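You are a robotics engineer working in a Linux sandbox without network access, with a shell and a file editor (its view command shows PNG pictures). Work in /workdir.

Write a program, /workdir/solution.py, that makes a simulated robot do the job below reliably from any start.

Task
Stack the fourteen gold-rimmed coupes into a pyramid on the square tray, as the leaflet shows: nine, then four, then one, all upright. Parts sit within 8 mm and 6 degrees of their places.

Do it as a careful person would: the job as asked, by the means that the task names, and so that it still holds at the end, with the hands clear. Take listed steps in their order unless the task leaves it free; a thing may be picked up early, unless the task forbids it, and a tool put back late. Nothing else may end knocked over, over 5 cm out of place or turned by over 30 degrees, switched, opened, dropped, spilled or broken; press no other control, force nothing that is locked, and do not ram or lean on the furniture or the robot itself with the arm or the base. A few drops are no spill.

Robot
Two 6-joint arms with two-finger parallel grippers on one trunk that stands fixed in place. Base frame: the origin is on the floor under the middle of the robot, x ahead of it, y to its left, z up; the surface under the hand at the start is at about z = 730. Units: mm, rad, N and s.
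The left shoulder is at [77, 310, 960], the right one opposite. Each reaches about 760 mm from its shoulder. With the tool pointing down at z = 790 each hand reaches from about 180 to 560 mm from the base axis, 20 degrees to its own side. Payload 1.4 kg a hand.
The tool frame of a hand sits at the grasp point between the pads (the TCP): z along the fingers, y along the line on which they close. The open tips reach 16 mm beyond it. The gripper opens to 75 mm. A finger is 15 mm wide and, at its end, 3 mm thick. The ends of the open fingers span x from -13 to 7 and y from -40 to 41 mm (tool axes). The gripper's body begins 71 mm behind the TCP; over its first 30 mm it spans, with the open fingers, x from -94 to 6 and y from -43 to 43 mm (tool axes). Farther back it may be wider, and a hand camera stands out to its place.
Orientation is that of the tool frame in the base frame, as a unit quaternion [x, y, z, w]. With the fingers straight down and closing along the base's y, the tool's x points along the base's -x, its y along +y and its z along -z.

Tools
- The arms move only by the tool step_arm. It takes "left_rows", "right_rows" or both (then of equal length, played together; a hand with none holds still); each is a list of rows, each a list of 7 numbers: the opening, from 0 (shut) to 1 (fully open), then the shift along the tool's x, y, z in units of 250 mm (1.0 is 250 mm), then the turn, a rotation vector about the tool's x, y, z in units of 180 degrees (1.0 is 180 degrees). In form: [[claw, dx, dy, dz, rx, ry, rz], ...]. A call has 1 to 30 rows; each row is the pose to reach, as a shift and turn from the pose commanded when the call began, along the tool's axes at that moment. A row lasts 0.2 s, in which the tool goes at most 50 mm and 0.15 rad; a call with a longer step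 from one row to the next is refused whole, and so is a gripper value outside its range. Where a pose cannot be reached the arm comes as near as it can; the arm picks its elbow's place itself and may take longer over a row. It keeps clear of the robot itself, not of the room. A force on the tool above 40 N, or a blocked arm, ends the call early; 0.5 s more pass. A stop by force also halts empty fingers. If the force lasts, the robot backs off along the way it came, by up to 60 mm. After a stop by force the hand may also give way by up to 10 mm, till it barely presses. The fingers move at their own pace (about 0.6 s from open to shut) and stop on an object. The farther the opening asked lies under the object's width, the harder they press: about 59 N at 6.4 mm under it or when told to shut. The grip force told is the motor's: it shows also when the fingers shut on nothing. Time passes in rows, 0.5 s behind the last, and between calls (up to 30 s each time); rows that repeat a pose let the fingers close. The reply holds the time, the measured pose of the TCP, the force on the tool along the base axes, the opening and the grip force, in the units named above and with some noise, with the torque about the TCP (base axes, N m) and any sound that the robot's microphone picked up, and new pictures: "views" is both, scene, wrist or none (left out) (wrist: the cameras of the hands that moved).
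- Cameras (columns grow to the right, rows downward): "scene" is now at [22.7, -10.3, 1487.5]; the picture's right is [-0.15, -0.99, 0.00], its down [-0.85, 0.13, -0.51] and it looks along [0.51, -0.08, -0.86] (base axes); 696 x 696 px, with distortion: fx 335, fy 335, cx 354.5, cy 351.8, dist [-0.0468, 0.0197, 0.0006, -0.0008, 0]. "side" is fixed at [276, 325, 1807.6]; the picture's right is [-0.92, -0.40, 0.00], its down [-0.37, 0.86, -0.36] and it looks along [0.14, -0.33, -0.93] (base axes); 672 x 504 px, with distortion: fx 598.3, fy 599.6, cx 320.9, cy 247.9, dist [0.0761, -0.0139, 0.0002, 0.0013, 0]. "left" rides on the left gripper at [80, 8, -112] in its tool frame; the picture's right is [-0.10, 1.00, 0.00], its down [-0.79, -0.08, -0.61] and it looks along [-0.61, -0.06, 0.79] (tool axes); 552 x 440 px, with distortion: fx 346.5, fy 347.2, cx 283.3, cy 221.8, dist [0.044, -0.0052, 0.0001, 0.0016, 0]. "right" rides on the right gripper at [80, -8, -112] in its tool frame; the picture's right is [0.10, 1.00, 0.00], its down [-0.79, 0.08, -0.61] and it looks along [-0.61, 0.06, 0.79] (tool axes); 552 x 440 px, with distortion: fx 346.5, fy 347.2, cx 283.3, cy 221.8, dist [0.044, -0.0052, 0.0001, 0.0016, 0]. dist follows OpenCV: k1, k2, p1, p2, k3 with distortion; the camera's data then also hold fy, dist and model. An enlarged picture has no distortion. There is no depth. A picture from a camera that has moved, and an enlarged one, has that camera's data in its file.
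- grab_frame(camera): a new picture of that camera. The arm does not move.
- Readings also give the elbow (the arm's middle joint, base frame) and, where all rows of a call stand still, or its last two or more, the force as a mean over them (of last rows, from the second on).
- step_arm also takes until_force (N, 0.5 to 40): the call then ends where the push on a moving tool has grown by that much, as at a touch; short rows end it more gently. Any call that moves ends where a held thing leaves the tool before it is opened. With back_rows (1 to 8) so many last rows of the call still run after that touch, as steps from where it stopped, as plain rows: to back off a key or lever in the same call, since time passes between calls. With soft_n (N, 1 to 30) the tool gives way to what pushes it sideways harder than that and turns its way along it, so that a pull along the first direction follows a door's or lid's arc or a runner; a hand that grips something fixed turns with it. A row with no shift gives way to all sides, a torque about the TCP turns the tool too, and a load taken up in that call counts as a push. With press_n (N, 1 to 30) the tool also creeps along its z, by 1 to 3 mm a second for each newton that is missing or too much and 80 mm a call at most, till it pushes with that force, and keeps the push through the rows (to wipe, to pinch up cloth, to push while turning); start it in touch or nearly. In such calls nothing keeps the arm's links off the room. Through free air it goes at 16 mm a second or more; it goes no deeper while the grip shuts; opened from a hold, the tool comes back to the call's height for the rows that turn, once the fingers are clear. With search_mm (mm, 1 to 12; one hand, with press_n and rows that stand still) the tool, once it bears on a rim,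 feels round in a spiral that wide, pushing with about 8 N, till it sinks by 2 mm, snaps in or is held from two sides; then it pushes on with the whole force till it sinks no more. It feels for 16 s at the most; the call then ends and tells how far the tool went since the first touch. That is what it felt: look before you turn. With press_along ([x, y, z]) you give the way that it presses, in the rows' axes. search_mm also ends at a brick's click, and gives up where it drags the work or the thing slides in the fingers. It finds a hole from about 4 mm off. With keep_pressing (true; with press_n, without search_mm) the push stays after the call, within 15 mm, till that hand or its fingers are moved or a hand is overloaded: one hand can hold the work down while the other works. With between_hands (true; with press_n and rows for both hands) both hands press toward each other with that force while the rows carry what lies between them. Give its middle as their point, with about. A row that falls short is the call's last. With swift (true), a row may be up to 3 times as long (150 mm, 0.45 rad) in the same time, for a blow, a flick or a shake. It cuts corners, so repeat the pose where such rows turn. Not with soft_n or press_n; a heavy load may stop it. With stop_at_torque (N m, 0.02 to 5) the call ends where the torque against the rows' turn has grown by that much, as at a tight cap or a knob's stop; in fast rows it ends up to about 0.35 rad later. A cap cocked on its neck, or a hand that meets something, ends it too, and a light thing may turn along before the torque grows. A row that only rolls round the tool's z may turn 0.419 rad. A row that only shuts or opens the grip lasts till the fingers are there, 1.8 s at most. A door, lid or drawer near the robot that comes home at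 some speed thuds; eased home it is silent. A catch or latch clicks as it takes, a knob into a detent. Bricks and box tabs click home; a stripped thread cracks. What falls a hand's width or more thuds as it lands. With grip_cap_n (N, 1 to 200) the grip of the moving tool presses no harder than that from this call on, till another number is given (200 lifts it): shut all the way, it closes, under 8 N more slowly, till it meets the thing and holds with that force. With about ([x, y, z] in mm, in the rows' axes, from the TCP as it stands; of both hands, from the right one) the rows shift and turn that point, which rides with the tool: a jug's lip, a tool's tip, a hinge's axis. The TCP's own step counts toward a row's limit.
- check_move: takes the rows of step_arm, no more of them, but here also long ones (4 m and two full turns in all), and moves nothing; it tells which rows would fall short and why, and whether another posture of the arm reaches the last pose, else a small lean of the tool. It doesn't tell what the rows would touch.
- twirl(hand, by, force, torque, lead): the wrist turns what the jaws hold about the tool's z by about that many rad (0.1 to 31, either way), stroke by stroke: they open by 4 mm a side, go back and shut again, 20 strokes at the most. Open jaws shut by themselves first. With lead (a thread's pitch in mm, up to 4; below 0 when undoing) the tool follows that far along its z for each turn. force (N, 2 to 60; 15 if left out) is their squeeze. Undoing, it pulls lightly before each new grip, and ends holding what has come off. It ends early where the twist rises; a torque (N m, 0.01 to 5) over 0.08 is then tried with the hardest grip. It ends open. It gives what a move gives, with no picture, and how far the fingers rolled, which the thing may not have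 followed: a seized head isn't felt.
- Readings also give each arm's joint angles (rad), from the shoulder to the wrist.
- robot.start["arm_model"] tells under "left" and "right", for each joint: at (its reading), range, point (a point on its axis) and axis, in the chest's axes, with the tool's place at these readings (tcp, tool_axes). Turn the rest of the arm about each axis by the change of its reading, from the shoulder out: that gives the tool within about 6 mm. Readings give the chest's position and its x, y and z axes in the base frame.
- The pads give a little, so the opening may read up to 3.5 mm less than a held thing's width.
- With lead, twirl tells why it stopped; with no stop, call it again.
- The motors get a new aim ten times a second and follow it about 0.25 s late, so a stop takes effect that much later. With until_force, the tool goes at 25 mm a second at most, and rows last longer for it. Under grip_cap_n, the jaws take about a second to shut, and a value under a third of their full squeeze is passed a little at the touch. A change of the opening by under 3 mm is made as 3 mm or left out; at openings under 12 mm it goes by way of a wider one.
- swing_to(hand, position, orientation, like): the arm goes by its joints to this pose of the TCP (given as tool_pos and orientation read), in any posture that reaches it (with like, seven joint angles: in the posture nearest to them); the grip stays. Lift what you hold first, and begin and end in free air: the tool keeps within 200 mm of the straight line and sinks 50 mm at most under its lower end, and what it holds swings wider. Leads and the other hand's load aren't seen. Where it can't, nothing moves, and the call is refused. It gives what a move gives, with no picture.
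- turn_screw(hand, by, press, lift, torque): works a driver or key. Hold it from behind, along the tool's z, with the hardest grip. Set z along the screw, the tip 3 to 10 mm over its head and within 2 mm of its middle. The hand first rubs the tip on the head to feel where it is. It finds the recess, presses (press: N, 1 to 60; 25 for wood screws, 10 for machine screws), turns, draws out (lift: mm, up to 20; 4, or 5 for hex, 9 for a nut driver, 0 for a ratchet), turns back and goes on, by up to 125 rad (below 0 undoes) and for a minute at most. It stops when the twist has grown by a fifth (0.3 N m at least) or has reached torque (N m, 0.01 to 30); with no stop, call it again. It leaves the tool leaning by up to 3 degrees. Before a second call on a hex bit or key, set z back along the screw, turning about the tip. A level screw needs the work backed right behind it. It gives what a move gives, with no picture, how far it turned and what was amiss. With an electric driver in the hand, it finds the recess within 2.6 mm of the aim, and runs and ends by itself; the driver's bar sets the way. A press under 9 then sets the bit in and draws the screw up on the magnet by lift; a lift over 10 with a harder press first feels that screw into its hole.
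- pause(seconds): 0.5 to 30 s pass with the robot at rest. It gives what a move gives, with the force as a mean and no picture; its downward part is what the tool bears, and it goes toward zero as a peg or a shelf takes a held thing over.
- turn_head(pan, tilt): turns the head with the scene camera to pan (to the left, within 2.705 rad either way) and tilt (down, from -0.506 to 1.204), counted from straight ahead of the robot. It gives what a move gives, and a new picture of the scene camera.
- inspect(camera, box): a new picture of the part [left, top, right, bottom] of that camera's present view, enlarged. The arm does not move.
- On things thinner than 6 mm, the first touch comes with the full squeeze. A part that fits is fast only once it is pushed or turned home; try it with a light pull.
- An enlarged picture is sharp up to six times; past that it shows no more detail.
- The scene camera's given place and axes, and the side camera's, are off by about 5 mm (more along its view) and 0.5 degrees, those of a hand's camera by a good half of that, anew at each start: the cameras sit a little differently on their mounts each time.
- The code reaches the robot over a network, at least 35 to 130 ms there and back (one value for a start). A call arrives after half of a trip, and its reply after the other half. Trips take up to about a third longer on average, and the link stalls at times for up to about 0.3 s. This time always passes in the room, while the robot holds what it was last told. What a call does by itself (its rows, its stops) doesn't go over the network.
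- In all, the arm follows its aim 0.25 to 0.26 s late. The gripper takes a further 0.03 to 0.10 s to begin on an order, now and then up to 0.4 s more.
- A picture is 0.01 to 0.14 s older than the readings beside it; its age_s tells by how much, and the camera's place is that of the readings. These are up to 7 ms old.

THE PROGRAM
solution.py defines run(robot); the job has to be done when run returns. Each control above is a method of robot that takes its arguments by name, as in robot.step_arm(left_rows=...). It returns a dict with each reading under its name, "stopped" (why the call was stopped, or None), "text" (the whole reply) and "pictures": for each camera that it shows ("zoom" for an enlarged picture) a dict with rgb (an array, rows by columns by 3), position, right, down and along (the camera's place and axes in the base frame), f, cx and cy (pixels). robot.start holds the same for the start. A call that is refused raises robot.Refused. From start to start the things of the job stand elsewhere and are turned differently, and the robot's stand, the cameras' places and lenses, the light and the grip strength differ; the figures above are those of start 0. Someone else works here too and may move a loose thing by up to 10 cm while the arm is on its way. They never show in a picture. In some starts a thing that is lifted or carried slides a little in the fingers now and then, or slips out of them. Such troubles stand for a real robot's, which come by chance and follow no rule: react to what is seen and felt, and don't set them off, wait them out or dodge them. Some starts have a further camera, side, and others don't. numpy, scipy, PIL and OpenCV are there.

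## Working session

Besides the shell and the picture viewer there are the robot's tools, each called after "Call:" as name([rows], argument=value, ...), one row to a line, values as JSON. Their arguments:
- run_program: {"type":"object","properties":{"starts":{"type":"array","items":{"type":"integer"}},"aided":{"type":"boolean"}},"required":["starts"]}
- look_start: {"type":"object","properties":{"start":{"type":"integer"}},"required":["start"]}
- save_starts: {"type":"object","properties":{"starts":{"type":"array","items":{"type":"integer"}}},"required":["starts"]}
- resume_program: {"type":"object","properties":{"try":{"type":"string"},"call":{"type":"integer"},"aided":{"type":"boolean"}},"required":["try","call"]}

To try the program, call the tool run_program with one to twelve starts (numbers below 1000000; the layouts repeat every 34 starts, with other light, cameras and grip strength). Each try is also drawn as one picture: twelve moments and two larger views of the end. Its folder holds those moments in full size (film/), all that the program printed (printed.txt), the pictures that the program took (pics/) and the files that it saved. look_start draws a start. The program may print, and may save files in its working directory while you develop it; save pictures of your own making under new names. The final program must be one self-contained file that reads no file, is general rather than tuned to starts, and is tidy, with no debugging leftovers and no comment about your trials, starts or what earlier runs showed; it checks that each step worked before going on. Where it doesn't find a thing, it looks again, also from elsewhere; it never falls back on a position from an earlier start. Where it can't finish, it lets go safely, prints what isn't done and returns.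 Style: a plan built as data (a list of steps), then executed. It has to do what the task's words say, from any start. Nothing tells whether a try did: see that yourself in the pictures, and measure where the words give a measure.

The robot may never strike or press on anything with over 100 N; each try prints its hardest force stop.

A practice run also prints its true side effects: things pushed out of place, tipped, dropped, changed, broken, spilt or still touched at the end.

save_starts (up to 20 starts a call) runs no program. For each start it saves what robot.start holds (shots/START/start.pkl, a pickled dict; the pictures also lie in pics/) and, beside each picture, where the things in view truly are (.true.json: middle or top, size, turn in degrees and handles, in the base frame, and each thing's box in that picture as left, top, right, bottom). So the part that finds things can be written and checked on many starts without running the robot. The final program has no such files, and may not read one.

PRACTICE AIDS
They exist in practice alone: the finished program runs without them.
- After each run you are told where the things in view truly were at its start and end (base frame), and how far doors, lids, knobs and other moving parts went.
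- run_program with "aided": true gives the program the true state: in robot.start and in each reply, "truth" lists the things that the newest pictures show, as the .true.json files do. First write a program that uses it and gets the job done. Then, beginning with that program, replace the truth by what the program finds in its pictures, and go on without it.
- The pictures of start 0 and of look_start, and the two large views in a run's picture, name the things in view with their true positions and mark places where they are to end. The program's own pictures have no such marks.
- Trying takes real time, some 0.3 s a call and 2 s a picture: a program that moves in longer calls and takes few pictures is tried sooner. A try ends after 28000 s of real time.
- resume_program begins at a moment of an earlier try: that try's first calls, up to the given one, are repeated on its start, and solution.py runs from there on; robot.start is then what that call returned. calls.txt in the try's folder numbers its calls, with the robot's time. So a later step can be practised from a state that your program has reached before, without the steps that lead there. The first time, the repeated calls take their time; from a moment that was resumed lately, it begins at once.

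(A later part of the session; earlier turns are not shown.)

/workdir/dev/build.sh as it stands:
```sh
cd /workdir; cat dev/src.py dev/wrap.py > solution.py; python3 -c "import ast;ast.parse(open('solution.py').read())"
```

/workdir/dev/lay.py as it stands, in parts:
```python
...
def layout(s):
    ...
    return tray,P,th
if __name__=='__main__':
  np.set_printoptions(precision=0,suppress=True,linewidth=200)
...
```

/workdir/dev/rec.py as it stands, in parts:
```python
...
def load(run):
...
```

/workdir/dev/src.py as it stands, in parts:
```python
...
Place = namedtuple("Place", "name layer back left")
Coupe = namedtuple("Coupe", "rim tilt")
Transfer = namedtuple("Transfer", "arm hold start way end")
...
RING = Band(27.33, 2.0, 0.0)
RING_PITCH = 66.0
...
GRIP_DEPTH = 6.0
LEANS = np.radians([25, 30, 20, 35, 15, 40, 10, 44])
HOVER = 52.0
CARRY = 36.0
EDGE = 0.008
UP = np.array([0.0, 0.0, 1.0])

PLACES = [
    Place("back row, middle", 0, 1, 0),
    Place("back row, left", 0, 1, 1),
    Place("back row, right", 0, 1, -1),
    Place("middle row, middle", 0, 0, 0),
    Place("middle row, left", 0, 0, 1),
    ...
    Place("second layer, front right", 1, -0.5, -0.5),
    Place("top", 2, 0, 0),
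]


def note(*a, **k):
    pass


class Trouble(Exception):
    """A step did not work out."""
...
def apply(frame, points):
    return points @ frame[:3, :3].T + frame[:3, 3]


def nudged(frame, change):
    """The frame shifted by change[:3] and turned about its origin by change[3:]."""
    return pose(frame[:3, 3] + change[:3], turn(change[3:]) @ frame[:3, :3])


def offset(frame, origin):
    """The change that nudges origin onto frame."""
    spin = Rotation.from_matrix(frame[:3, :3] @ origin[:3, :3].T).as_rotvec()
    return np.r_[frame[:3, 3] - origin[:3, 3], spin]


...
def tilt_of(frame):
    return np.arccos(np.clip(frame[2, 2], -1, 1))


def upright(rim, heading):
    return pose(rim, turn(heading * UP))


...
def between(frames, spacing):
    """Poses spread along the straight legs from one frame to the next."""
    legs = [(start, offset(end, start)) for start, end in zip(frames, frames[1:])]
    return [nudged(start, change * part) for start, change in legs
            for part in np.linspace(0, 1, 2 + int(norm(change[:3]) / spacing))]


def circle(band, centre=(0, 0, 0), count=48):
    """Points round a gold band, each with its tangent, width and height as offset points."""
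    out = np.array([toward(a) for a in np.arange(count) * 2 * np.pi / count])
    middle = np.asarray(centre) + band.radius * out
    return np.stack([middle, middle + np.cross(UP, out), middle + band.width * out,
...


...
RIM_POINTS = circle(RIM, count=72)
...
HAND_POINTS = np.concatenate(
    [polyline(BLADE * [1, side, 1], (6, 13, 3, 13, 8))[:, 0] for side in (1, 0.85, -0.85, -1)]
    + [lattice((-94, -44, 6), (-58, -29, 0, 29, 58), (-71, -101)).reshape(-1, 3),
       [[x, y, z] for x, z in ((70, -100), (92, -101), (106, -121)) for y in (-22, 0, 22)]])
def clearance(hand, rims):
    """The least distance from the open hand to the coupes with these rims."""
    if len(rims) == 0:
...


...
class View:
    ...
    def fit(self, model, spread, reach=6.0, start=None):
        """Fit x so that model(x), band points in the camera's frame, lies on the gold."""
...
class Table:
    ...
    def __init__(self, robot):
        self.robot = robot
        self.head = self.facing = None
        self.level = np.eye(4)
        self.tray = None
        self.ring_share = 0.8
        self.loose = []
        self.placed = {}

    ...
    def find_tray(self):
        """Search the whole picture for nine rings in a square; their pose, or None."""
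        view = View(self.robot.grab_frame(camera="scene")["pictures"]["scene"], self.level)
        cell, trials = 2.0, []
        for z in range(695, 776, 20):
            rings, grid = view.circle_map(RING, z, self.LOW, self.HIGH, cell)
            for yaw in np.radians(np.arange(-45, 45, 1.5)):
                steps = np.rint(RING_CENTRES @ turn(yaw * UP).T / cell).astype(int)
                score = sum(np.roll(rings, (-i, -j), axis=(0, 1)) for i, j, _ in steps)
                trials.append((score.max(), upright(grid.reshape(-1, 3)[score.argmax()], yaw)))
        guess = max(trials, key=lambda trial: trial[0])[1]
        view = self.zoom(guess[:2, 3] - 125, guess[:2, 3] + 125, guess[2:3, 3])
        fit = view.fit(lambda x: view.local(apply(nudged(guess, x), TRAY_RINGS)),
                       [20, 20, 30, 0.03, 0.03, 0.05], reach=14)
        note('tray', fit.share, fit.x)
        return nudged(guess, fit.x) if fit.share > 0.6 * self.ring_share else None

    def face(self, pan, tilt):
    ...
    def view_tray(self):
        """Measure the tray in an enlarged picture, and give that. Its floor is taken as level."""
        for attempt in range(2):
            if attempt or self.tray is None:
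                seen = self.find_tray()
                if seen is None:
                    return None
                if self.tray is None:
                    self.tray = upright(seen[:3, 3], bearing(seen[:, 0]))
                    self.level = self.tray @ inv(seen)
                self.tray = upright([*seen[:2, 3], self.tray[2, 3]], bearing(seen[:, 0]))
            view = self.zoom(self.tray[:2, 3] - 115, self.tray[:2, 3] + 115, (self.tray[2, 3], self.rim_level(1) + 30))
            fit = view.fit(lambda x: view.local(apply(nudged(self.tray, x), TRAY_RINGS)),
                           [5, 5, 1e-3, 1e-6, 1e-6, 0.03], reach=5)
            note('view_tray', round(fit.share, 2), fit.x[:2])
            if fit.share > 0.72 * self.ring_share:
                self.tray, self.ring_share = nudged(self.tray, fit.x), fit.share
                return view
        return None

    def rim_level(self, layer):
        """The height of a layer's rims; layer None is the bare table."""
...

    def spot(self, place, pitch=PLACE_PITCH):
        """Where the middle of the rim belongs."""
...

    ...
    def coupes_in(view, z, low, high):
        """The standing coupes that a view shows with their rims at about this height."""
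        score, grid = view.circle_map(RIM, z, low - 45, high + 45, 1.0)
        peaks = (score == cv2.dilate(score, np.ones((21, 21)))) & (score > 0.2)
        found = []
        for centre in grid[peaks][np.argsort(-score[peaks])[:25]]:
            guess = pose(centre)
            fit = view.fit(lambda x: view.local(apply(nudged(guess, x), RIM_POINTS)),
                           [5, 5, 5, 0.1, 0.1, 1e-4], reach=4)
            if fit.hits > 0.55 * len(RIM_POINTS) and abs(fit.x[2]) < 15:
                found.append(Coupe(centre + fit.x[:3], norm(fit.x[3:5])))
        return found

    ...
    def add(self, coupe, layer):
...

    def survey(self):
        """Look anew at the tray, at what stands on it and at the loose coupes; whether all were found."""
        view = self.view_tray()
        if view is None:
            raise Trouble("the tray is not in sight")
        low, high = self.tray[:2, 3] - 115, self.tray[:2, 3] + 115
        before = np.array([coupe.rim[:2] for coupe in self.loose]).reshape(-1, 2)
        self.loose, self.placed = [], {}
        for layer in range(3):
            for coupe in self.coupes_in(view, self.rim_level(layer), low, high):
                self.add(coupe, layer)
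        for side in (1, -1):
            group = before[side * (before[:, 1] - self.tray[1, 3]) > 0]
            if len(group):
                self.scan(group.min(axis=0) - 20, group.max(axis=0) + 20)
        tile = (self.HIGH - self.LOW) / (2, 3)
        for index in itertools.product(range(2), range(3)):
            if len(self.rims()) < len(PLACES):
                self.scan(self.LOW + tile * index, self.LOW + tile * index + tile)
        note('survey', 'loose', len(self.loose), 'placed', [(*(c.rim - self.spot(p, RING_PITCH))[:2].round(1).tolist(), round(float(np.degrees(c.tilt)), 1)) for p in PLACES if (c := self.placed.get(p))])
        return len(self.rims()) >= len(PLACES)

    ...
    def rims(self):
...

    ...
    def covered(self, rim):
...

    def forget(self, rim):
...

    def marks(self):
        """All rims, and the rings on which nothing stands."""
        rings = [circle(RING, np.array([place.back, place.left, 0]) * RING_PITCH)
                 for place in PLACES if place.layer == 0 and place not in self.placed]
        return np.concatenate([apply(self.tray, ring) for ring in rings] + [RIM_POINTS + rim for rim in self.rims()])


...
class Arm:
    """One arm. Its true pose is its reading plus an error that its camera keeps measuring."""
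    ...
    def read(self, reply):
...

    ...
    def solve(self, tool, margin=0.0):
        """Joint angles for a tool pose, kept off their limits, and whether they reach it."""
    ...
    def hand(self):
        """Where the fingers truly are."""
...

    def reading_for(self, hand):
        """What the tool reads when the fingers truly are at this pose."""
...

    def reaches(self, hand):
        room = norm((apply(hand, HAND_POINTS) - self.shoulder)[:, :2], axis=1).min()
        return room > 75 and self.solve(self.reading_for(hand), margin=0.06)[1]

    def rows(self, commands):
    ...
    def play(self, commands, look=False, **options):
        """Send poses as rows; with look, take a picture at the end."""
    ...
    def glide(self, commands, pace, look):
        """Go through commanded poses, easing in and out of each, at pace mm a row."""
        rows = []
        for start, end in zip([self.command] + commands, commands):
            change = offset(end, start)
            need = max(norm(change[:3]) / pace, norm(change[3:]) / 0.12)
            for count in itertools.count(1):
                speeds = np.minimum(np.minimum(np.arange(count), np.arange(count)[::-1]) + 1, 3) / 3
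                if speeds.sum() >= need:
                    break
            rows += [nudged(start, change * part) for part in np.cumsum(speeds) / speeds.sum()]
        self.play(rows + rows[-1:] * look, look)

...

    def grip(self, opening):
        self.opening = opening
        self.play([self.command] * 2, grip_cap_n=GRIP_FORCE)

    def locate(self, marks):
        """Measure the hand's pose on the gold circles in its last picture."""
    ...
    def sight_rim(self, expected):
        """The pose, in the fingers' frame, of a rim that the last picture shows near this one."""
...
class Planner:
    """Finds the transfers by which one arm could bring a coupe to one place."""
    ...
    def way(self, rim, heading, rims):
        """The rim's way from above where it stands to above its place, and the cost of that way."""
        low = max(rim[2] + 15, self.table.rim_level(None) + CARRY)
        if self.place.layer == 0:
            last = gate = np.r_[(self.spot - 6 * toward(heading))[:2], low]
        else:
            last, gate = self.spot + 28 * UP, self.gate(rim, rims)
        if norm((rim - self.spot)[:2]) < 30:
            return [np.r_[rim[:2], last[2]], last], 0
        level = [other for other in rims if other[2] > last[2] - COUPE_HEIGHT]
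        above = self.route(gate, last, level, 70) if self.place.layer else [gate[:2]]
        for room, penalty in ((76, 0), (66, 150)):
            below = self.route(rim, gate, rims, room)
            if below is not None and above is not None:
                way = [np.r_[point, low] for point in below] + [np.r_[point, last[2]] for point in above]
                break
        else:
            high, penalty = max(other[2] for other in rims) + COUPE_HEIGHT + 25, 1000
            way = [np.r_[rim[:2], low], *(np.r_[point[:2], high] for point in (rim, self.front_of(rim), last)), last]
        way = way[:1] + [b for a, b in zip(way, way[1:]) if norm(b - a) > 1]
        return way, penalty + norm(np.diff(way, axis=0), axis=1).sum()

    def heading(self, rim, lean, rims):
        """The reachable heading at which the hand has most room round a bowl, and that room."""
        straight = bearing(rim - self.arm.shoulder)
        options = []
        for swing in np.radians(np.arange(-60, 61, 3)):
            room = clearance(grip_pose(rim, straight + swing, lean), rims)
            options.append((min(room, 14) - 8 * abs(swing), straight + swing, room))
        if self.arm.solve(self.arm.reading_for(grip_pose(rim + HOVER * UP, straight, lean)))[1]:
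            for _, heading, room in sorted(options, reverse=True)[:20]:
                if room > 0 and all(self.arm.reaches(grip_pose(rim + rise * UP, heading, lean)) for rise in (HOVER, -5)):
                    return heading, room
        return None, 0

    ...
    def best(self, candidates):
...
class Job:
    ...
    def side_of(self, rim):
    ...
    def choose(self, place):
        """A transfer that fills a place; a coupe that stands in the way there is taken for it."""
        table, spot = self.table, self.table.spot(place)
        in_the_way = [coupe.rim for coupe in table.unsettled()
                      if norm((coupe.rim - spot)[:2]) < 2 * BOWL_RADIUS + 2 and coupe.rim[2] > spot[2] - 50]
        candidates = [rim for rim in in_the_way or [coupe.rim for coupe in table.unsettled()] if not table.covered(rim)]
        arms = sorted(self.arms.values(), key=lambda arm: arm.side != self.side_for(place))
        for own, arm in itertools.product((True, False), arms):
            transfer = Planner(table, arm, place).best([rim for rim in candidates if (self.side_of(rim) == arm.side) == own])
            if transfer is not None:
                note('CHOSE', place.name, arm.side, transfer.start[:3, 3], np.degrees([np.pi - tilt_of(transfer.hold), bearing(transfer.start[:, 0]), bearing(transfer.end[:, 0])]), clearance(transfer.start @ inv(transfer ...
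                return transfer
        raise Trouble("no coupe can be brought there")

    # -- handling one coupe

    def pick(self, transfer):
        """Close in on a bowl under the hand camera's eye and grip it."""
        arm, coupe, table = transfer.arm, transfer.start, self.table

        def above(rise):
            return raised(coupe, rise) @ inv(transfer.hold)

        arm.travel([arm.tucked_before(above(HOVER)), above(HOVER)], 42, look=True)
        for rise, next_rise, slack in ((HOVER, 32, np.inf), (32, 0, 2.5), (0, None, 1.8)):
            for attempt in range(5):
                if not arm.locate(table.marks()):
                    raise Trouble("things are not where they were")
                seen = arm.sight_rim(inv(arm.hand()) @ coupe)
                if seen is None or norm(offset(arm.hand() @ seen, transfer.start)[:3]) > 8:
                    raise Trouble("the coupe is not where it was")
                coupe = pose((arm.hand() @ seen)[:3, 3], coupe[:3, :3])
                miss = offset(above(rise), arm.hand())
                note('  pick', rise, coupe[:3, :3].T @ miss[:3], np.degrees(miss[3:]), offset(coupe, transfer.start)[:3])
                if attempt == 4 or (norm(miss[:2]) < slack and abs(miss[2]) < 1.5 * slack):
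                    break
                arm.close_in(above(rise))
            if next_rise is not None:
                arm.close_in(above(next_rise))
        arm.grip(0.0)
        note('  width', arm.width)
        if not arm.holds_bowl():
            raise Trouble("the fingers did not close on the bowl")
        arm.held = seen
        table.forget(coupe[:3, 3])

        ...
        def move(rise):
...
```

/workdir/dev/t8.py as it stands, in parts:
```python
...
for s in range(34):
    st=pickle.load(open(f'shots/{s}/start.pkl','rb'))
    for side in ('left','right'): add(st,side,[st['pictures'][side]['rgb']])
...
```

View /workdir/dev/o.png

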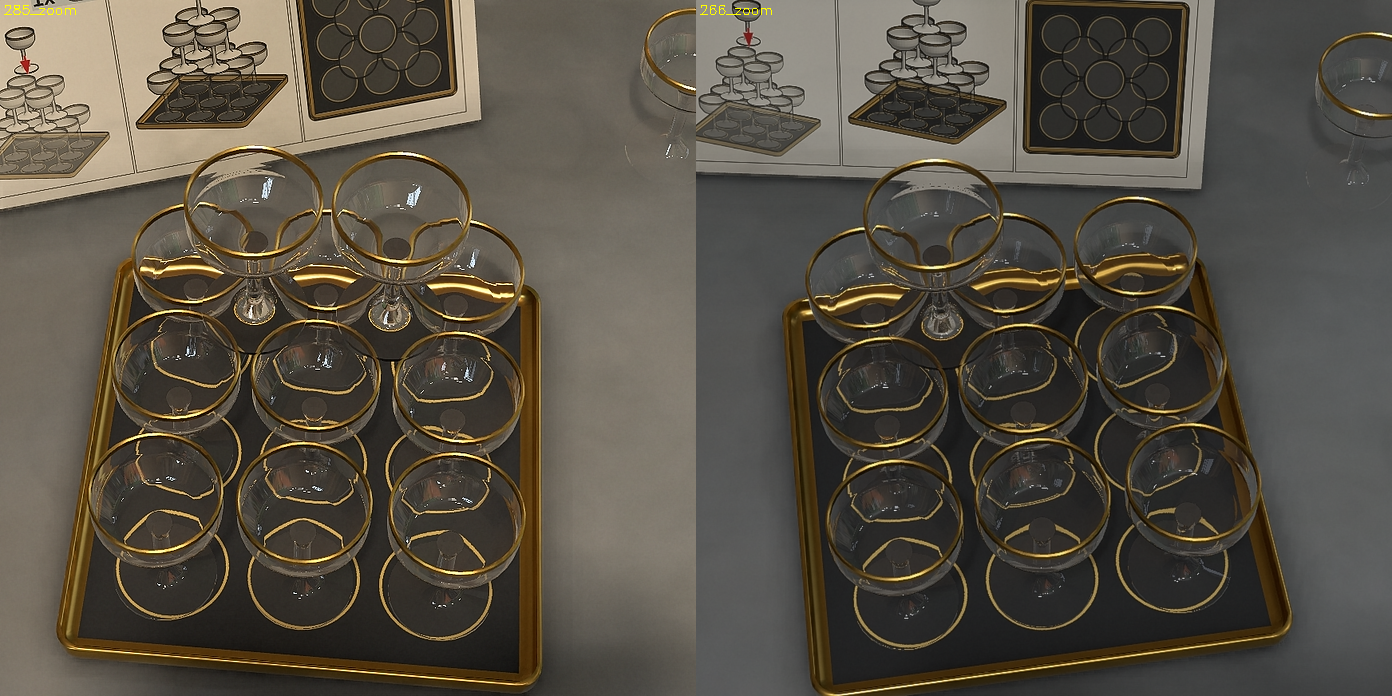

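```bash
cd /workdir && cp dev/src.py dev/src_v2.py && python3 - <<'E'
s=open('dev/src.py').read()
def rep(a,b,n=1):
    global s
    assert s.count(a)==n,(a,s.count(a))
    s=s.replace(a,b)
rep('Coupe = namedtuple("Coupe", "rim tilt")','Coupe = namedtuple("Coupe", "rim tilt share")')
rep('LEANS = np.radians([25, 30, 20, 35, 15, 40, 10, 44])','LEANS = np.radians([25, 30, 20, 35, 15, 40, 10, 44, 2])')
rep('''CARRY = 36.0
''','''CARRY = 36.0
TRUNK_FRONT = 171.0
TRUNK_TOP = 868.0
SHOULDER_RADIUS = 75.0
''')
rep('''    Place("top", 2, 0, 0),
]
''','''    Place("top", 2, 0, 0),
]

# Spots on the bare table where a coupe can be set down to be gripped anew.
RESTS = [Place("beside the tray", None, back, side * left)
         for left in (2.7, 3.9) for back in (-0.3, -1.3, 0.7) for side in (1, -1)]
''')
# tray
rep('''        self.ring_share = 0.8
''','')
rep('''        return nudged(guess, fit.x) if fit.share > 0.6 * self.ring_share else None
''','''        return nudged(guess, fit.x) if self.rings_show(fit) else None

    def rings_show(self, fit):
        return fit.share > 0.18 + 0.04 * len(self.free_rings())

    def free_rings(self):
        return [place for place in PLACES if place.layer == 0 and place not in self.placed]
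''')
rep('''            if fit.share > 0.72 * self.ring_share:
                self.tray, self.ring_share = nudged(self.tray, fit.x), fit.share
''','''            if self.rings_show(fit):
                self.tray = nudged(self.tray, fit.x)
''')
rep('self.rim_level(1) + 30))','self.rim_level(1) + 30))')
rep('''                found.append(Coupe(centre + fit.x[:3], norm(fit.x[3:5])))''','''                found.append(Coupe(centre + fit.x[:3], norm(fit.x[3:5]), fit.hits / len(RIM_POINTS)))''')
rep('''        view = self.view_tray()
        if view is None:
            raise Trouble("the tray is not in sight")
        low, high = self.tray[:2, 3] - 115, self.tray[:2, 3] + 115
        before = np.array([coupe.rim[:2] for coupe in self.loose]).reshape(-1, 2)
        self.loose, self.placed = [], {}
        for layer in range(3):
            for coupe in self.coupes_in(view, self.rim_level(layer), low, high):
                self.add(coupe, layer)
''','''        before = np.array([coupe.rim[:2] for coupe in self.loose]).reshape(-1, 2)
        self.scan_tray()
''')
rep('''    def survey(self):
''','''    def scan_tray(self):
        """Begin a new map with the tray and what stands on it, from the top down.

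        A rim seen through a bowl above it is bent out of shape. The coupe that it
        carries shows that it still stands, so it keeps its last measure.
        """
        earlier = {place: coupe._replace(rim=apply(inv(self.tray), coupe.rim))
                   for place, coupe in self.placed.items()}
        view = self.view_tray()
        if view is None:
            raise Trouble("the tray is not in sight")
        self.loose, self.placed = [], {}
        for layer in (2, 1, 0):
            for coupe in self.coupes_in(view, self.rim_level(layer), self.tray[:2, 3] - 115, self.tray[:2, 3] + 115):
                if coupe.share > 0.85 or not self.covered(coupe.rim):
                    self.add(coupe, layer)
            for place, coupe in earlier.items():
                rim = apply(self.tray, coupe.rim)
                if place.layer == layer and self.covered(rim):
                    self.add(coupe._replace(rim=rim), layer)

    def survey(self):
''')
rep('''        rings = [circle(RING, np.array([place.back, place.left, 0]) * RING_PITCH)
                 for place in PLACES if place.layer == 0 and place not in self.placed]
''','''        rings = [circle(RING, np.array([place.back, place.left, 0]) * RING_PITCH) for place in self.free_rings()]
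''')
rep("round(float(np.degrees(c.tilt)), 1)) for p","round(float(np.degrees(c.tilt)), 1), round(c.share, 2)) for p")
# arm
rep('''        room = norm((apply(hand, HAND_POINTS) - self.shoulder)[:, :2], axis=1).min()
        return room > 75 and self.solve(self.reading_for(hand), margin=0.06)[1]
''','''        """Whether the fingers can be brought to this pose, clear of the trunk and the shoulder."""
        reading = self.reading_for(hand)
        points = apply(reading, HAND_POINTS)
        return (norm((points - self.shoulder)[:, :2], axis=1).min() > SHOULDER_RADIUS
                and np.all((points[:, 0] > TRUNK_FRONT) | (points[:, 2] > TRUNK_TOP))
                and self.solve(reading, margin=0.06)[1])
''')
rep('''            need = max(norm(change[:3]) / pace, norm(change[3:]) / 0.12)
            for count in itertools.count(1):
                speeds = np.minimum(np.minimum(np.arange(count), np.arange(count)[::-1]) + 1, 3) / 3
                if speeds.sum() >= need:
                    break
            rows += [nudged(start, change * part) for part in np.cumsum(speeds) / speeds.sum()]
''','''            parts = np.linspace(0, 1, 2 + int(norm(change[:3]) / 30))
            angles = [self.solve(nudged(start, change * part))[0][:4] for part in parts]
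            needs = np.maximum(np.abs(np.diff(angles, axis=0)).max(axis=1) * 240 / pace,
                               max(norm(change[:3]) / pace, norm(change[3:]) / 0.12, 1e-6) * parts[1])
            for count in itertools.count(1):
                speeds = np.minimum(np.minimum(np.arange(count), np.arange(count)[::-1]) + 1, 4) / 4
                if speeds.sum() >= needs.sum():
                    break
            parts = np.interp(np.cumsum(speeds) / speeds.sum(), np.r_[0, np.cumsum(needs)] / needs.sum(), parts)
            rows += [nudged(start, change * part) for part in parts]
''')
rep('''    def grip(self, opening):
''','''    def look_again(self):
        self.play([self.command] * 4, look=True)

    def grip(self, opening):
''')
# planner
rep('''        if self.place.layer == 0:
            last = gate''','''        if not self.place.layer:
            last = gate''')
rep('np.arange(-60, 61, 3)','np.arange(-75, 76, 3)')
rep('sorted(options, reverse=True)[:20]','sorted(options, reverse=True)')
rep('''                return transfer
        raise Trouble("no coupe can be brought there")
''','''                return transfer
        return self.choose_rest(candidates)

    def choose_rest(self, candidates):
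        """A transfer that brings one of these awkwardly placed coupes to a handier spot."""
        table = self.table
        candidates = [rim for rim in candidates if all(norm(rim - table.spot(rest)) > 10 for rest in RESTS)]
        for rest, arm in itertools.product(RESTS, self.arms.values()):
            if candidates and all(norm((rim - table.spot(rest))[:2]) > 85 for rim in table.rims()):
                transfer = Planner(table, arm, rest).best(candidates)
                if transfer is not None:
                    note('RELAY', rest, arm.side, transfer.start[:3, 3], np.degrees(np.pi - tilt_of(transfer.hold)))
                    return transfer
        raise Trouble("no coupe can be brought there")
''')
rep('''                if not arm.locate(table.marks()):
                    raise Trouble("things are not where they were")
                seen = arm.sight_rim(inv(arm.hand()) @ coupe)
                if seen is None or norm(offset(arm.hand() @ seen, transfer.start)[:3]) > 8:
                    raise Trouble("the coupe is not where it was")
''','''                seen = self.sight(arm, coupe)
                if norm(offset(arm.hand() @ seen, transfer.start)[:3]) > 8:
                    raise Trouble("the coupe has been moved")
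''')
rep('''    def pick(self, transfer):
''','''    def sight(self, arm, coupe):
        """Measure the hand, and find a standing coupe in its picture; the rim in the fingers' frame."""
        for attempt in range(2):
            if attempt:
                arm.look_again()
            if arm.locate(self.table.marks()):
                seen = arm.sight_rim(inv(arm.hand()) @ coupe)
                if seen is not None:
                    return seen
        raise Trouble("the coupe is not where it was")

    def pick(self, transfer):
''')
open('dev/src.py','w').write(s)
E
cat > dev/plan_sim.py <<'E'
import sys,pickle,time; sys.path.insert(0,'dev')
import src; from src import *; from lay import layout
np.set_printoptions(precision=0,suppress=True,linewidth=220)
def proxy(self,hands):
    for h in between(hands,20):
        P=apply(self.reading_for(h),HAND_POINTS)
        if np.any((P[:,0]<163)&(P[:,2]<864)): return False
        if h[2,3]<990 and norm((P-self.shoulder)[:,:2],axis=1).min()<66: return False
    return True
Arm.can_travel=proxy
def sim(s,move=None):
    class R: start=pickle.load(open(f'shots/{s}/start.pkl','rb'))
    tray,P,th=layout(s); job=Job(R); T=job.table
    if move: P=move(P,tray)
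    T.tray=upright([*tray['centre'][:2],735],np.radians((tray['yaw']+45)%90-45)); T.loose=[Coupe(np.r_[p[:2],T.rim_level(None)],0,1) for p in P]
    out=[];t=time.time()
    for pl in PLACES:
      for k in range(4):
        try: tr=job.choose(pl)
        except Trouble as e: out.append('FAIL '+pl.name+str([c.rim[:2] for c in T.loose])); break
        rim=tr.start[:3,3]; T.forget(rim); L=round(180-np.degrees(tilt_of(tr.hold)))
        hi=max(w[2,3] for w in tr.way)>tr.end[2,3]+50
        out.append(f"{tr.arm.side[0].upper()}{norm((rim-tr.arm.shoulder)[:2]):.0f}/{L}/{min(clearance(tr.start@inv(tr.hold),T.rims()),14):.0f}/{min(clearance(tr.end@inv(tr.hold),T.rims()),14):.0f}".replace('/14','/')+('HIGH' if hi else '')+('X' if job.side_of(rim)!=tr.arm.side else ''))
        if norm(tr.end[:3,3]-T.spot(pl))<1: T.placed[pl]=Coupe(T.spot(pl),0,1); break
        out[-1]+='RELAY'; T.loose.append(Coupe(tr.end[:3,3],0,1))
      if pl not in T.placed: break
    print(s,' '.join(out),round(time.time()-t),flush=True)
if __name__=='__main__':
  for s in map(int,sys.argv[1:]): sim(s)
E
(python3 dev/plan_sim.py 11 19 0 > dev/a.txt &  python3 dev/plan_sim.py 24 28 18 > dev/b.txt; wait); cat dev/a.txt dev/b.txt; sh dev/build.sh
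```

```text
11 R235/25// L258/25// R214/25// L205/25// L342/30//4 R323/30//3 L418/25// L309/30//4 R298/30//4 L409/25// R421/25// L421/25// R374/30//3 R468/25// 23
19 R204/25// L267/25// R188/25// L208/25// L204/30//4 R303/30//4 L363/25// L309/30//3 R301/30//4 L487/25// R454/25// L439/25// R479/30//4 R419/25// 26
0 R265/25// L466/25// R445/25// L290/25// L372/30//4 R346/30//3 L295/25// L387/30//4 R279/30//4 L520/25// R384/25// L426/25// R584/30//3 R379/25// 26
24 R203/25// L230/25// R196/25// L316/25// L225/30//4 R350/30//4 L414/25// L324/30//4 R280/30//4 L461/25// R440/25// L368/25// R324/30//3 R475/25// 26
28 R200/25// L257/25// R226/25// L232/25// L367/30//4 R332/30/12/4 L340/25// L450/30//4 R342/30//3 L431/25// R506/25// L353/25// R342/30//3 R525/25// 23
18 R435/25// L473/30// R526/25// L370/25// L548/30//4 R313/30//4 L426/25// L319/30//4 R422/30//4 L472/35// R576/25// L635/40// R313/30//4 R533/30// 19
```

Call:
run_program(starts=[0,1,2,3,18,19])

```text
start 0: the program ran to its end; ended at 609 s after 301 calls; force stops 0; side effects: none; picture: runs/011_start0/film.png
truly, at the start (base frame, mm): square drip tray middle [465.0, -46.0, 737.0], turned -88.0 degrees; gold-rimmed coupe middle [293.0, 128.0, 774.0], turned -92.0 degrees; gold-rimmed coupe middle [396.0, 140.0, 774.0], turned -91.0 degrees; gold-rimmed coupe middle [497.0, 139.0, 774.0], turned -96.0 degrees; gold-rimmed coupe middle [354.0, 275.0, 774.0], turned -94.0 degrees; gold-rimmed coupe middle [440.0, 227.0, 774.0], turned -81.0 degrees; gold-rimmed coupe middle [577.0, 242.0, 774.0], turned -106.0 degrees; gold-rimmed coupe middle [484.0, 340.0, 774.0], turned -73.0 degrees; gold-rimmed coupe middle [312.0, -219.0, 774.0], turned -93.0 degrees; gold-rimmed coupe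 middle [401.0, -242.0, 774.0], turned -86.0 degrees; gold-rimmed coupe middle [501.0, -244.0, 774.0], turned -60.0 degrees; gold-rimmed coupe middle [336.0, -338.0, 774.0], turned -114.0 degrees; gold-rimmed coupe middle [441.0, -345.0, 774.0], turned -119.0 degrees; gold-rimmed coupe middle [642.0, -258.0, 774.0], turned -98.0 degrees; gold-rimmed coupe middle [392.0, -483.0, 774.0], turned -105.0 degrees; riser tube middle [520.0, -690.0, 825.0], turned -90.0 degrees
truly, at the end (base frame, mm): square drip tray middle [465.0, -46.0, 737.0], turned -88.0 degrees; gold-rimmed coupe middle [530.0, 25.0, 779.0], turned -107.0 degrees; gold-rimmed coupe middle [459.0, 23.0, 779.0], turned -105.0 degrees; gold-rimmed coupe middle [464.0, -46.0, 779.0], turned -101.0 degrees; gold-rimmed coupe middle [398.0, -48.0, 779.0], turned -112.0 degrees; gold-rimmed coupe middle [394.0, 19.0, 779.0], turned -111.0 degrees; gold-rimmed coupe middle [498.0, -12.0, 867.0], turned -136.0 degrees; gold-rimmed coupe middle [429.0, -12.0, 867.0], turned -103.0 degrees; gold-rimmed coupe middle [533.0, -45.0, 779.0], turned -101.0 degrees; gold-rimmed coupe middle [467.0, -114.0, 779.0], turned -49.0 degrees; gold-rimmed coupe middle [535.0, -112.0, 779.0], turned -5.0 degrees; gold-rimmed coupe middle [401.0, -116.0, 779.0], turned -59.0 degrees; gold-rimmed coupe middle [499.0, -79.0, 867.0], turned -45.0 degrees; gold-rimmed coupe middle [433.0, -83.0, 867.0], turned -57.0 degrees; gold-rimmed coupe middle [466.0, -47.0, 955.0], turned -43.0 degrees; red seal middle [395.0, -730.0, 752.0], turned -90.0 degrees
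The pyramid stands.
real 632 cpu 38

start 1: the program ran to its end; ended at 623 s after 304 calls; force stops 0; side effects: none; picture: runs/011_start1/film.png
truly, at the start (base frame, mm): square drip tray middle [436.0, -56.0, 737.0], turned -82.0 degrees; gold-rimmed coupe middle [320.0, 131.0, 774.0], turned -100.0 degrees; gold-rimmed coupe middle [448.0, 137.0, 774.0], turned -81.0 degrees; gold-rimmed coupe middle [550.0, 131.0, 774.0], turned -101.0 degrees; gold-rimmed coupe middle [318.0, 229.0, 774.0], turned -65.0 degrees; gold-rimmed coupe middle [417.0, 232.0, 774.0], turned -89.0 degrees; gold-rimmed coupe middle [520.0, 230.0, 774.0], turned -89.0 degrees; gold-rimmed coupe middle [489.0, 328.0, 774.0], turned -109.0 degrees; gold-rimmed coupe middle [332.0, -253.0, 774.0], turned -99.0 degrees; gold-rimmed coupe middle [443.0, -256.0, 774.0], turned -99.0 degrees; gold-rimmed coupe middle [533.0, -262.0, 774.0], turned -88.0 degrees; gold-rimmed coupe middle [295.0, -386.0, 774.0], turned -76.0 degrees; gold-rimmed coupe middle [448.0, -353.0, 774.0], turned -115.0 degrees; gold-rimmed coupe middle [542.0, -371.0, 774.0], turned -101.0 degrees; gold-rimmed coupe middle [491.0, -495.0, 774.0], turned -94.0 degrees; leaflet middle [713.0, -153.0, 863.0], turned -94.0 degrees
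truly, at the end (base frame, mm): square drip tray middle [436.0, -56.0, 737.0], turned -82.0 degrees; gold-rimmed coupe middle [437.0, -55.0, 779.0], turned -82.0 degrees; gold-rimmed coupe middle [493.0, 21.0, 779.0], turned -112.0 degrees; gold-rimmed coupe middle [359.0, 2.0, 779.0], turned -119.0 degrees; gold-rimmed coupe middle [427.0, 10.0, 779.0], turned -73.0 degrees; gold-rimmed coupe middle [371.0, -65.0, 779.0], turned -94.0 degrees; gold-rimmed coupe middle [463.0, -17.0, 867.0], turned -119.0 degrees; gold-rimmed coupe middle [397.0, -28.0, 867.0], turned -128.0 degrees; gold-rimmed coupe middle [502.0, -46.0, 779.0], turned -78.0 degrees; gold-rimmed coupe middle [445.0, -123.0, 779.0], turned -51.0 degrees; gold-rimmed coupe middle [379.0, -132.0, 779.0], turned -40.0 degrees; gold-rimmed coupe middle [515.0, -111.0, 779.0], turned 44.0 degrees; gold-rimmed coupe middle [475.0, -84.0, 867.0], turned -33.0 degrees; gold-rimmed coupe middle [407.0, -94.0, 867.0], turned -37.0 degrees; gold-rimmed coupe middle [435.0, -56.0, 955.0], turned -36.0 degrees; red seal middle [395.0, -730.0, 752.0], turned -90.0 degrees
The pyramid stands.
real 661 cpu 40

start 2: the program ran to its end; ended at 613 s after 307 calls; force stops 0; side effects: none; picture: runs/011_start2/film.png
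truly, at the start (base frame, mm): square drip tray middle [380.0, -24.0, 737.0], turned -98.0 degrees; gold-rimmed coupe middle [260.0, 159.0, 774.0], turned -94.0 degrees; gold-rimmed coupe middle [404.0, 190.0, 774.0], turned -88.0 degrees; gold-rimmed coupe middle [501.0, 181.0, 774.0], turned -86.0 degrees; gold-rimmed coupe middle [300.0, 316.0, 774.0], turned -97.0 degrees; gold-rimmed coupe middle [395.0, 278.0, 774.0], turned -95.0 degrees; gold-rimmed coupe middle [502.0, 295.0, 774.0], turned -54.0 degrees; gold-rimmed coupe middle [463.0, 398.0, 774.0], turned -87.0 degrees; gold-rimmed coupe middle [280.0, -215.0, 774.0], turned -80.0 degrees; gold-rimmed coupe middle [387.0, -208.0, 774.0], turned -89.0 degrees; gold-rimmed coupe middle [474.0, -219.0, 774.0], turned -90.0 degrees; gold-rimmed coupe middle [294.0, -335.0, 774.0], turned -88.0 degrees; gold-rimmed coupe middle [376.0, -304.0, 774.0], turned -95.0 degrees; gold-rimmed coupe middle [491.0, -318.0, 774.0], turned -120.0 degrees; gold-rimmed coupe middle [431.0, -424.0, 774.0], turned -99.0 degrees; leaflet middle [712.0, -59.0, 863.0], turned -107.0 degrees
truly, at the end (base frame, mm): square drip tray middle [380.0, -24.0, 737.0], turned -98.0 degrees; gold-rimmed coupe middle [454.0, 33.0, 779.0], turned -102.0 degrees; gold-rimmed coupe middle [389.0, 43.0, 779.0], turned -148.0 degrees; gold-rimmed coupe middle [322.0, 52.0, 779.0], turned -126.0 degrees; gold-rimmed coupe middle [381.0, -24.0, 779.0], turned -171.0 degrees; gold-rimmed coupe middle [313.0, -13.0, 779.0], turned -128.0 degrees; gold-rimmed coupe middle [418.0, 5.0, 867.0], turned -93.0 degrees; gold-rimmed coupe middle [351.0, 13.0, 867.0], turned -136.0 degrees; gold-rimmed coupe middle [446.0, -33.0, 779.0], turned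 -103.0 degrees; gold-rimmed coupe middle [371.0, -91.0, 779.0], turned -53.0 degrees; gold-rimmed coupe middle [408.0, -61.0, 867.0], turned -46.0 degrees; gold-rimmed coupe middle [438.0, -100.0, 779.0], turned -82.0 degrees; gold-rimmed coupe middle [303.0, -83.0, 779.0], turned -59.0 degrees; gold-rimmed coupe middle [341.0, -54.0, 867.0], turned -78.0 degrees; gold-rimmed coupe middle [380.0, -24.0, 955.0], turned -40.0 degrees; riser tube middle [470.0, -640.0, 825.0], turned -90.0 degrees
The pyramid stands.
real 644 cpu 41

start 3: the program ran to its end; ended at 645 s after 320 calls; force stops 0; side effects: none; picture: runs/011_start3/film.png
truly, at the start (base frame, mm): square drip tray middle [432.0, -71.0, 737.0], turned -100.0 degrees; gold-rimmed coupe middle [314.0, 122.0, 774.0], turned -72.0 degrees; gold-rimmed coupe middle [455.0, 127.0, 774.0], turned -87.0 degrees; gold-rimmed coupe middle [546.0, 121.0, 774.0], turned -90.0 degrees; gold-rimmed coupe middle [311.0, 226.0, 774.0], turned -71.0 degrees; gold-rimmed coupe middle [445.0, 219.0, 774.0], turned -100.0 degrees; gold-rimmed coupe middle [537.0, 244.0, 774.0], turned -99.0 degrees; gold-rimmed coupe middle [389.0, 339.0, 774.0], turned -87.0 degrees; gold-rimmed coupe middle [343.0, -262.0, 774.0], turned -88.0 degrees; gold-rimmed coupe middle [448.0, -265.0, 774.0], turned -88.0 degrees; gold-rimmed coupe middle [533.0, -262.0, 774.0], turned -85.0 degrees; gold-rimmed coupe middle [313.0, -347.0, 774.0], turned -84.0 degrees; gold-rimmed coupe middle [401.0, -354.0, 774.0], turned -99.0 degrees; gold-rimmed coupe middle [625.0, -305.0, 774.0], turned -110.0 degrees; gold-rimmed coupe middle [367.0, -450.0, 774.0], turned -92.0 degrees; red seal middle [395.0, -730.0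, 752.0], turned -90.0 degrees
truly, at the end (base frame, mm): square drip tray middle [432.0, -71.0, 737.0], turned -100.0 degrees; gold-rimmed coupe middle [444.0, -4.0, 779.0], turned -91.0 degrees; gold-rimmed coupe middle [511.0, -16.0, 779.0], turned -168.0 degrees; gold-rimmed coupe middle [379.0, 7.0, 779.0], turned -125.0 degrees; gold-rimmed coupe middle [432.0, -70.0, 779.0], turned -76.0 degrees; gold-rimmed coupe middle [366.0, -59.0, 779.0], turned -126.0 degrees; gold-rimmed coupe middle [471.0, -44.0, 867.0], turned -132.0 degrees; gold-rimmed coupe middle [405.0, -31.0, 867.0], turned -132.0 degrees; gold-rimmed coupe middle [498.0, -84.0, 779.0], turned -91.0 degrees; gold-rimmed coupe middle [421.0, -137.0, 779.0], turned -60.0 degrees; gold-rimmed coupe middle [459.0, -110.0, 867.0], turned -38.0 degrees; gold-rimmed coupe middle [487.0, -149.0, 779.0], turned 3.0 degrees; gold-rimmed coupe middle [354.0, -126.0, 779.0], turned -57.0 degrees; gold-rimmed coupe middle [432.0, -71.0, 955.0], turned -78.0 degrees; gold-rimmed coupe middle [394.0, -98.0, 867.0], turned -32.0 degrees; red seal middle [395.0, -730.0, 752.0], turned -90.0 degrees
set a coupe: back row, left: the coupe is not where it was
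The pyramid stands.
real 679 cpu 51

start 18: the program ran to its end; ended at 615 s after 316 calls; force stops 0; side effects: none; picture: runs/011_start18/film.png
truly, at the start (base frame, mm): square drip tray middle [497.0, -70.0, 737.0], turned -88.0 degrees; gold-rimmed coupe middle [391.0, 135.0, 774.0], turned -90.0 degrees; gold-rimmed coupe middle [496.0, 116.0, 774.0], turned -101.0 degrees; gold-rimmed coupe middle [583.0, 137.0, 774.0], turned -86.0 degrees; gold-rimmed coupe middle [373.0, 236.0, 774.0], turned -83.0 degrees; gold-rimmed coupe middle [479.0, 222.0, 774.0], turned -62.0 degrees; gold-rimmed coupe middle [688.0, 205.0, 774.0], turned -58.0 degrees; gold-rimmed coupe middle [530.0, 342.0, 774.0], turned -101.0 degrees; gold-rimmed coupe middle [370.0, -257.0, 774.0], turned -106.0 degrees; gold-rimmed coupe middle [494.0, -268.0, 774.0], turned -101.0 degrees; gold-rimmed coupe middle [585.0, -269.0, 774.0], turned -91.0 degrees; gold-rimmed coupe middle [367.0, -361.0, 774.0], turned -71.0 degrees; gold-rimmed coupe middle [477.0, -362.0, 774.0], turned -84.0 degrees; gold-rimmed coupe middle [631.0, -377.0, 774.0], turned -99.0 degrees; gold-rimmed coupe middle [566.0, -467.0, 774.0], turned -78.0 degrees; red seal middle [445.0, -730.0, 752.0], turned -90.0 degrees
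truly, at the end (base frame, mm): square drip tray middle [497.0, -70.0, 737.0], turned -88.0 degrees; gold-rimmed coupe middle [496.0, -70.0, 779.0], turned -92.0 degrees; gold-rimmed coupe middle [561.0, 1.0, 779.0], turned -130.0 degrees; gold-rimmed coupe middle [493.0, -1.0, 779.0], turned -112.0 degrees; gold-rimmed coupe middle [425.0, -3.0, 779.0], turned -114.0 degrees; gold-rimmed coupe middle [429.0, -71.0, 779.0], turned -67.0 degrees; gold-rimmed coupe middle [688.0, 205.0, 774.0], turned -58.0 degrees; gold-rimmed coupe middle [530.0, -35.0, 867.0], turned -141.0 degrees; gold-rimmed coupe middle [497.0, -138.0, 779.0], turned -67.0 degrees; gold-rimmed coupe middle [565.0, -67.0, 779.0], turned -72.0 degrees; gold-rimmed coupe middle [566.0, -134.0, 779.0], turned -32.0 degrees; gold-rimmed coupe middle [367.0, -361.0, 774.0], turned -71.0 degrees; gold-rimmed coupe middle [432.0, -142.0, 779.0], turned -31.0 degrees; gold-rimmed coupe middle [532.0, -102.0, 867.0], turned -27.0 degrees; gold-rimmed coupe middle [566.0, -467.0, 774.0], turned -78.0 degrees; red seal middle [445.0, -730.0, 752.0], turned -90.0 degrees
set a coupe: second layer, front left: the coupe is not where it was
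set a coupe: second layer, front left: the coupe is not where it was
set a coupe: second layer, front left: the coupe is not where it was
set a coupe: second layer, front left: the coupe has been moved
set a coupe: second layer, front left: the left arm stopped: it fell short
set a coupe: second layer, front left: the left arm stopped: it fell short
Not done: set a coupe: second layer, front left; set a coupe: second layer, front right; set a coupe: top
real 613 cpu 39

start 19: the program ran to its end; ended at 696 s after 347 calls; force stops 0; side effects: none; picture: runs/011_start19/film.png
truly, at the start (base frame, mm): square drip tray middle [421.0, -24.0, 737.0], turned -81.0 degrees; gold-rimmed coupe middle [291.0, 166.0, 774.0], turned -75.0 degrees; gold-rimmed coupe middle [405.0, 185.0, 774.0], turned -93.0 degrees; gold-rimmed coupe middle [529.0, 168.0, 774.0], turned -79.0 degrees; gold-rimmed coupe middle [264.0, 256.0, 774.0], turned -82.0 degrees; gold-rimmed coupe middle [368.0, 275.0, 774.0], turned -99.0 degrees; gold-rimmed coupe middle [499.0, 302.0, 774.0], turned -85.0 degrees; gold-rimmed coupe middle [255.0, 361.0, 774.0], turned -109.0 degrees; gold-rimmed coupe middle [245.0, -215.0, 774.0], turned -106.0 degrees; gold-rimmed coupe middle [351.0, -217.0, 774.0], turned -91.0 degrees; gold-rimmed coupe middle [506.0, -213.0, 774.0], turned -96.0 degrees; gold-rimmed coupe middle [246.0, -329.0, 774.0], turned -95.0 degrees; gold-rimmed coupe middle [361.0, -296.0, 774.0], turned -91.0 degrees; gold-rimmed coupe middle [539.0, -314.0, 774.0], turned -71.0 degrees; gold-rimmed coupe middle [458.0, -430.0, 774.0], turned -123.0 degrees; leaflet middle [711.0, 33.0, 863.0], turned -93.0 degrees
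truly, at the end (base frame, mm): square drip tray middle [421.0, -24.0, 737.0], turned -81.0 degrees; gold-rimmed coupe middle [419.0, -23.0, 779.0], turned -8.0 degrees; gold-rimmed coupe middle [354.0, -34.0, 779.0], turned -90.0 degrees; gold-rimmed coupe middle [449.0, 14.0, 867.0], turned -99.0 degrees; gold-rimmed coupe middle [476.0, 54.0, 779.0], turned -76.0 degrees; gold-rimmed coupe middle [344.0, 32.0, 779.0], turned -129.0 degrees; gold-rimmed coupe middle [382.0, 5.0, 867.0], turned -104.0 degrees; gold-rimmed coupe middle [409.0, 44.0, 779.0], turned 140.0 degrees; gold-rimmed coupe middle [489.0, -12.0, 779.0], turned -138.0 degrees; gold-rimmed coupe middle [432.0, -91.0, 779.0], turned -110.0 degrees; gold-rimmed coupe middle [460.0, -53.0, 867.0], turned -33.0 degrees; gold-rimmed coupe middle [498.0, -79.0, 779.0], turned 51.0 degrees; gold-rimmed coupe middle [365.0, -103.0, 779.0], turned -38.0 degrees; gold-rimmed coupe middle [392.0, -64.0, 867.0], turned -24.0 degrees; gold-rimmed coupe middle [422.0, -23.0, 955.0], turned -67.0 degrees; riser tube middle [470.0, -640.0, 825.0], turned -90.0 degrees
set a coupe: back row, left: the coupe is not where it was
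set a coupe: second layer, front right: the coupe slid in the fingers
The pyramid stands.
real 711 cpu 51
```

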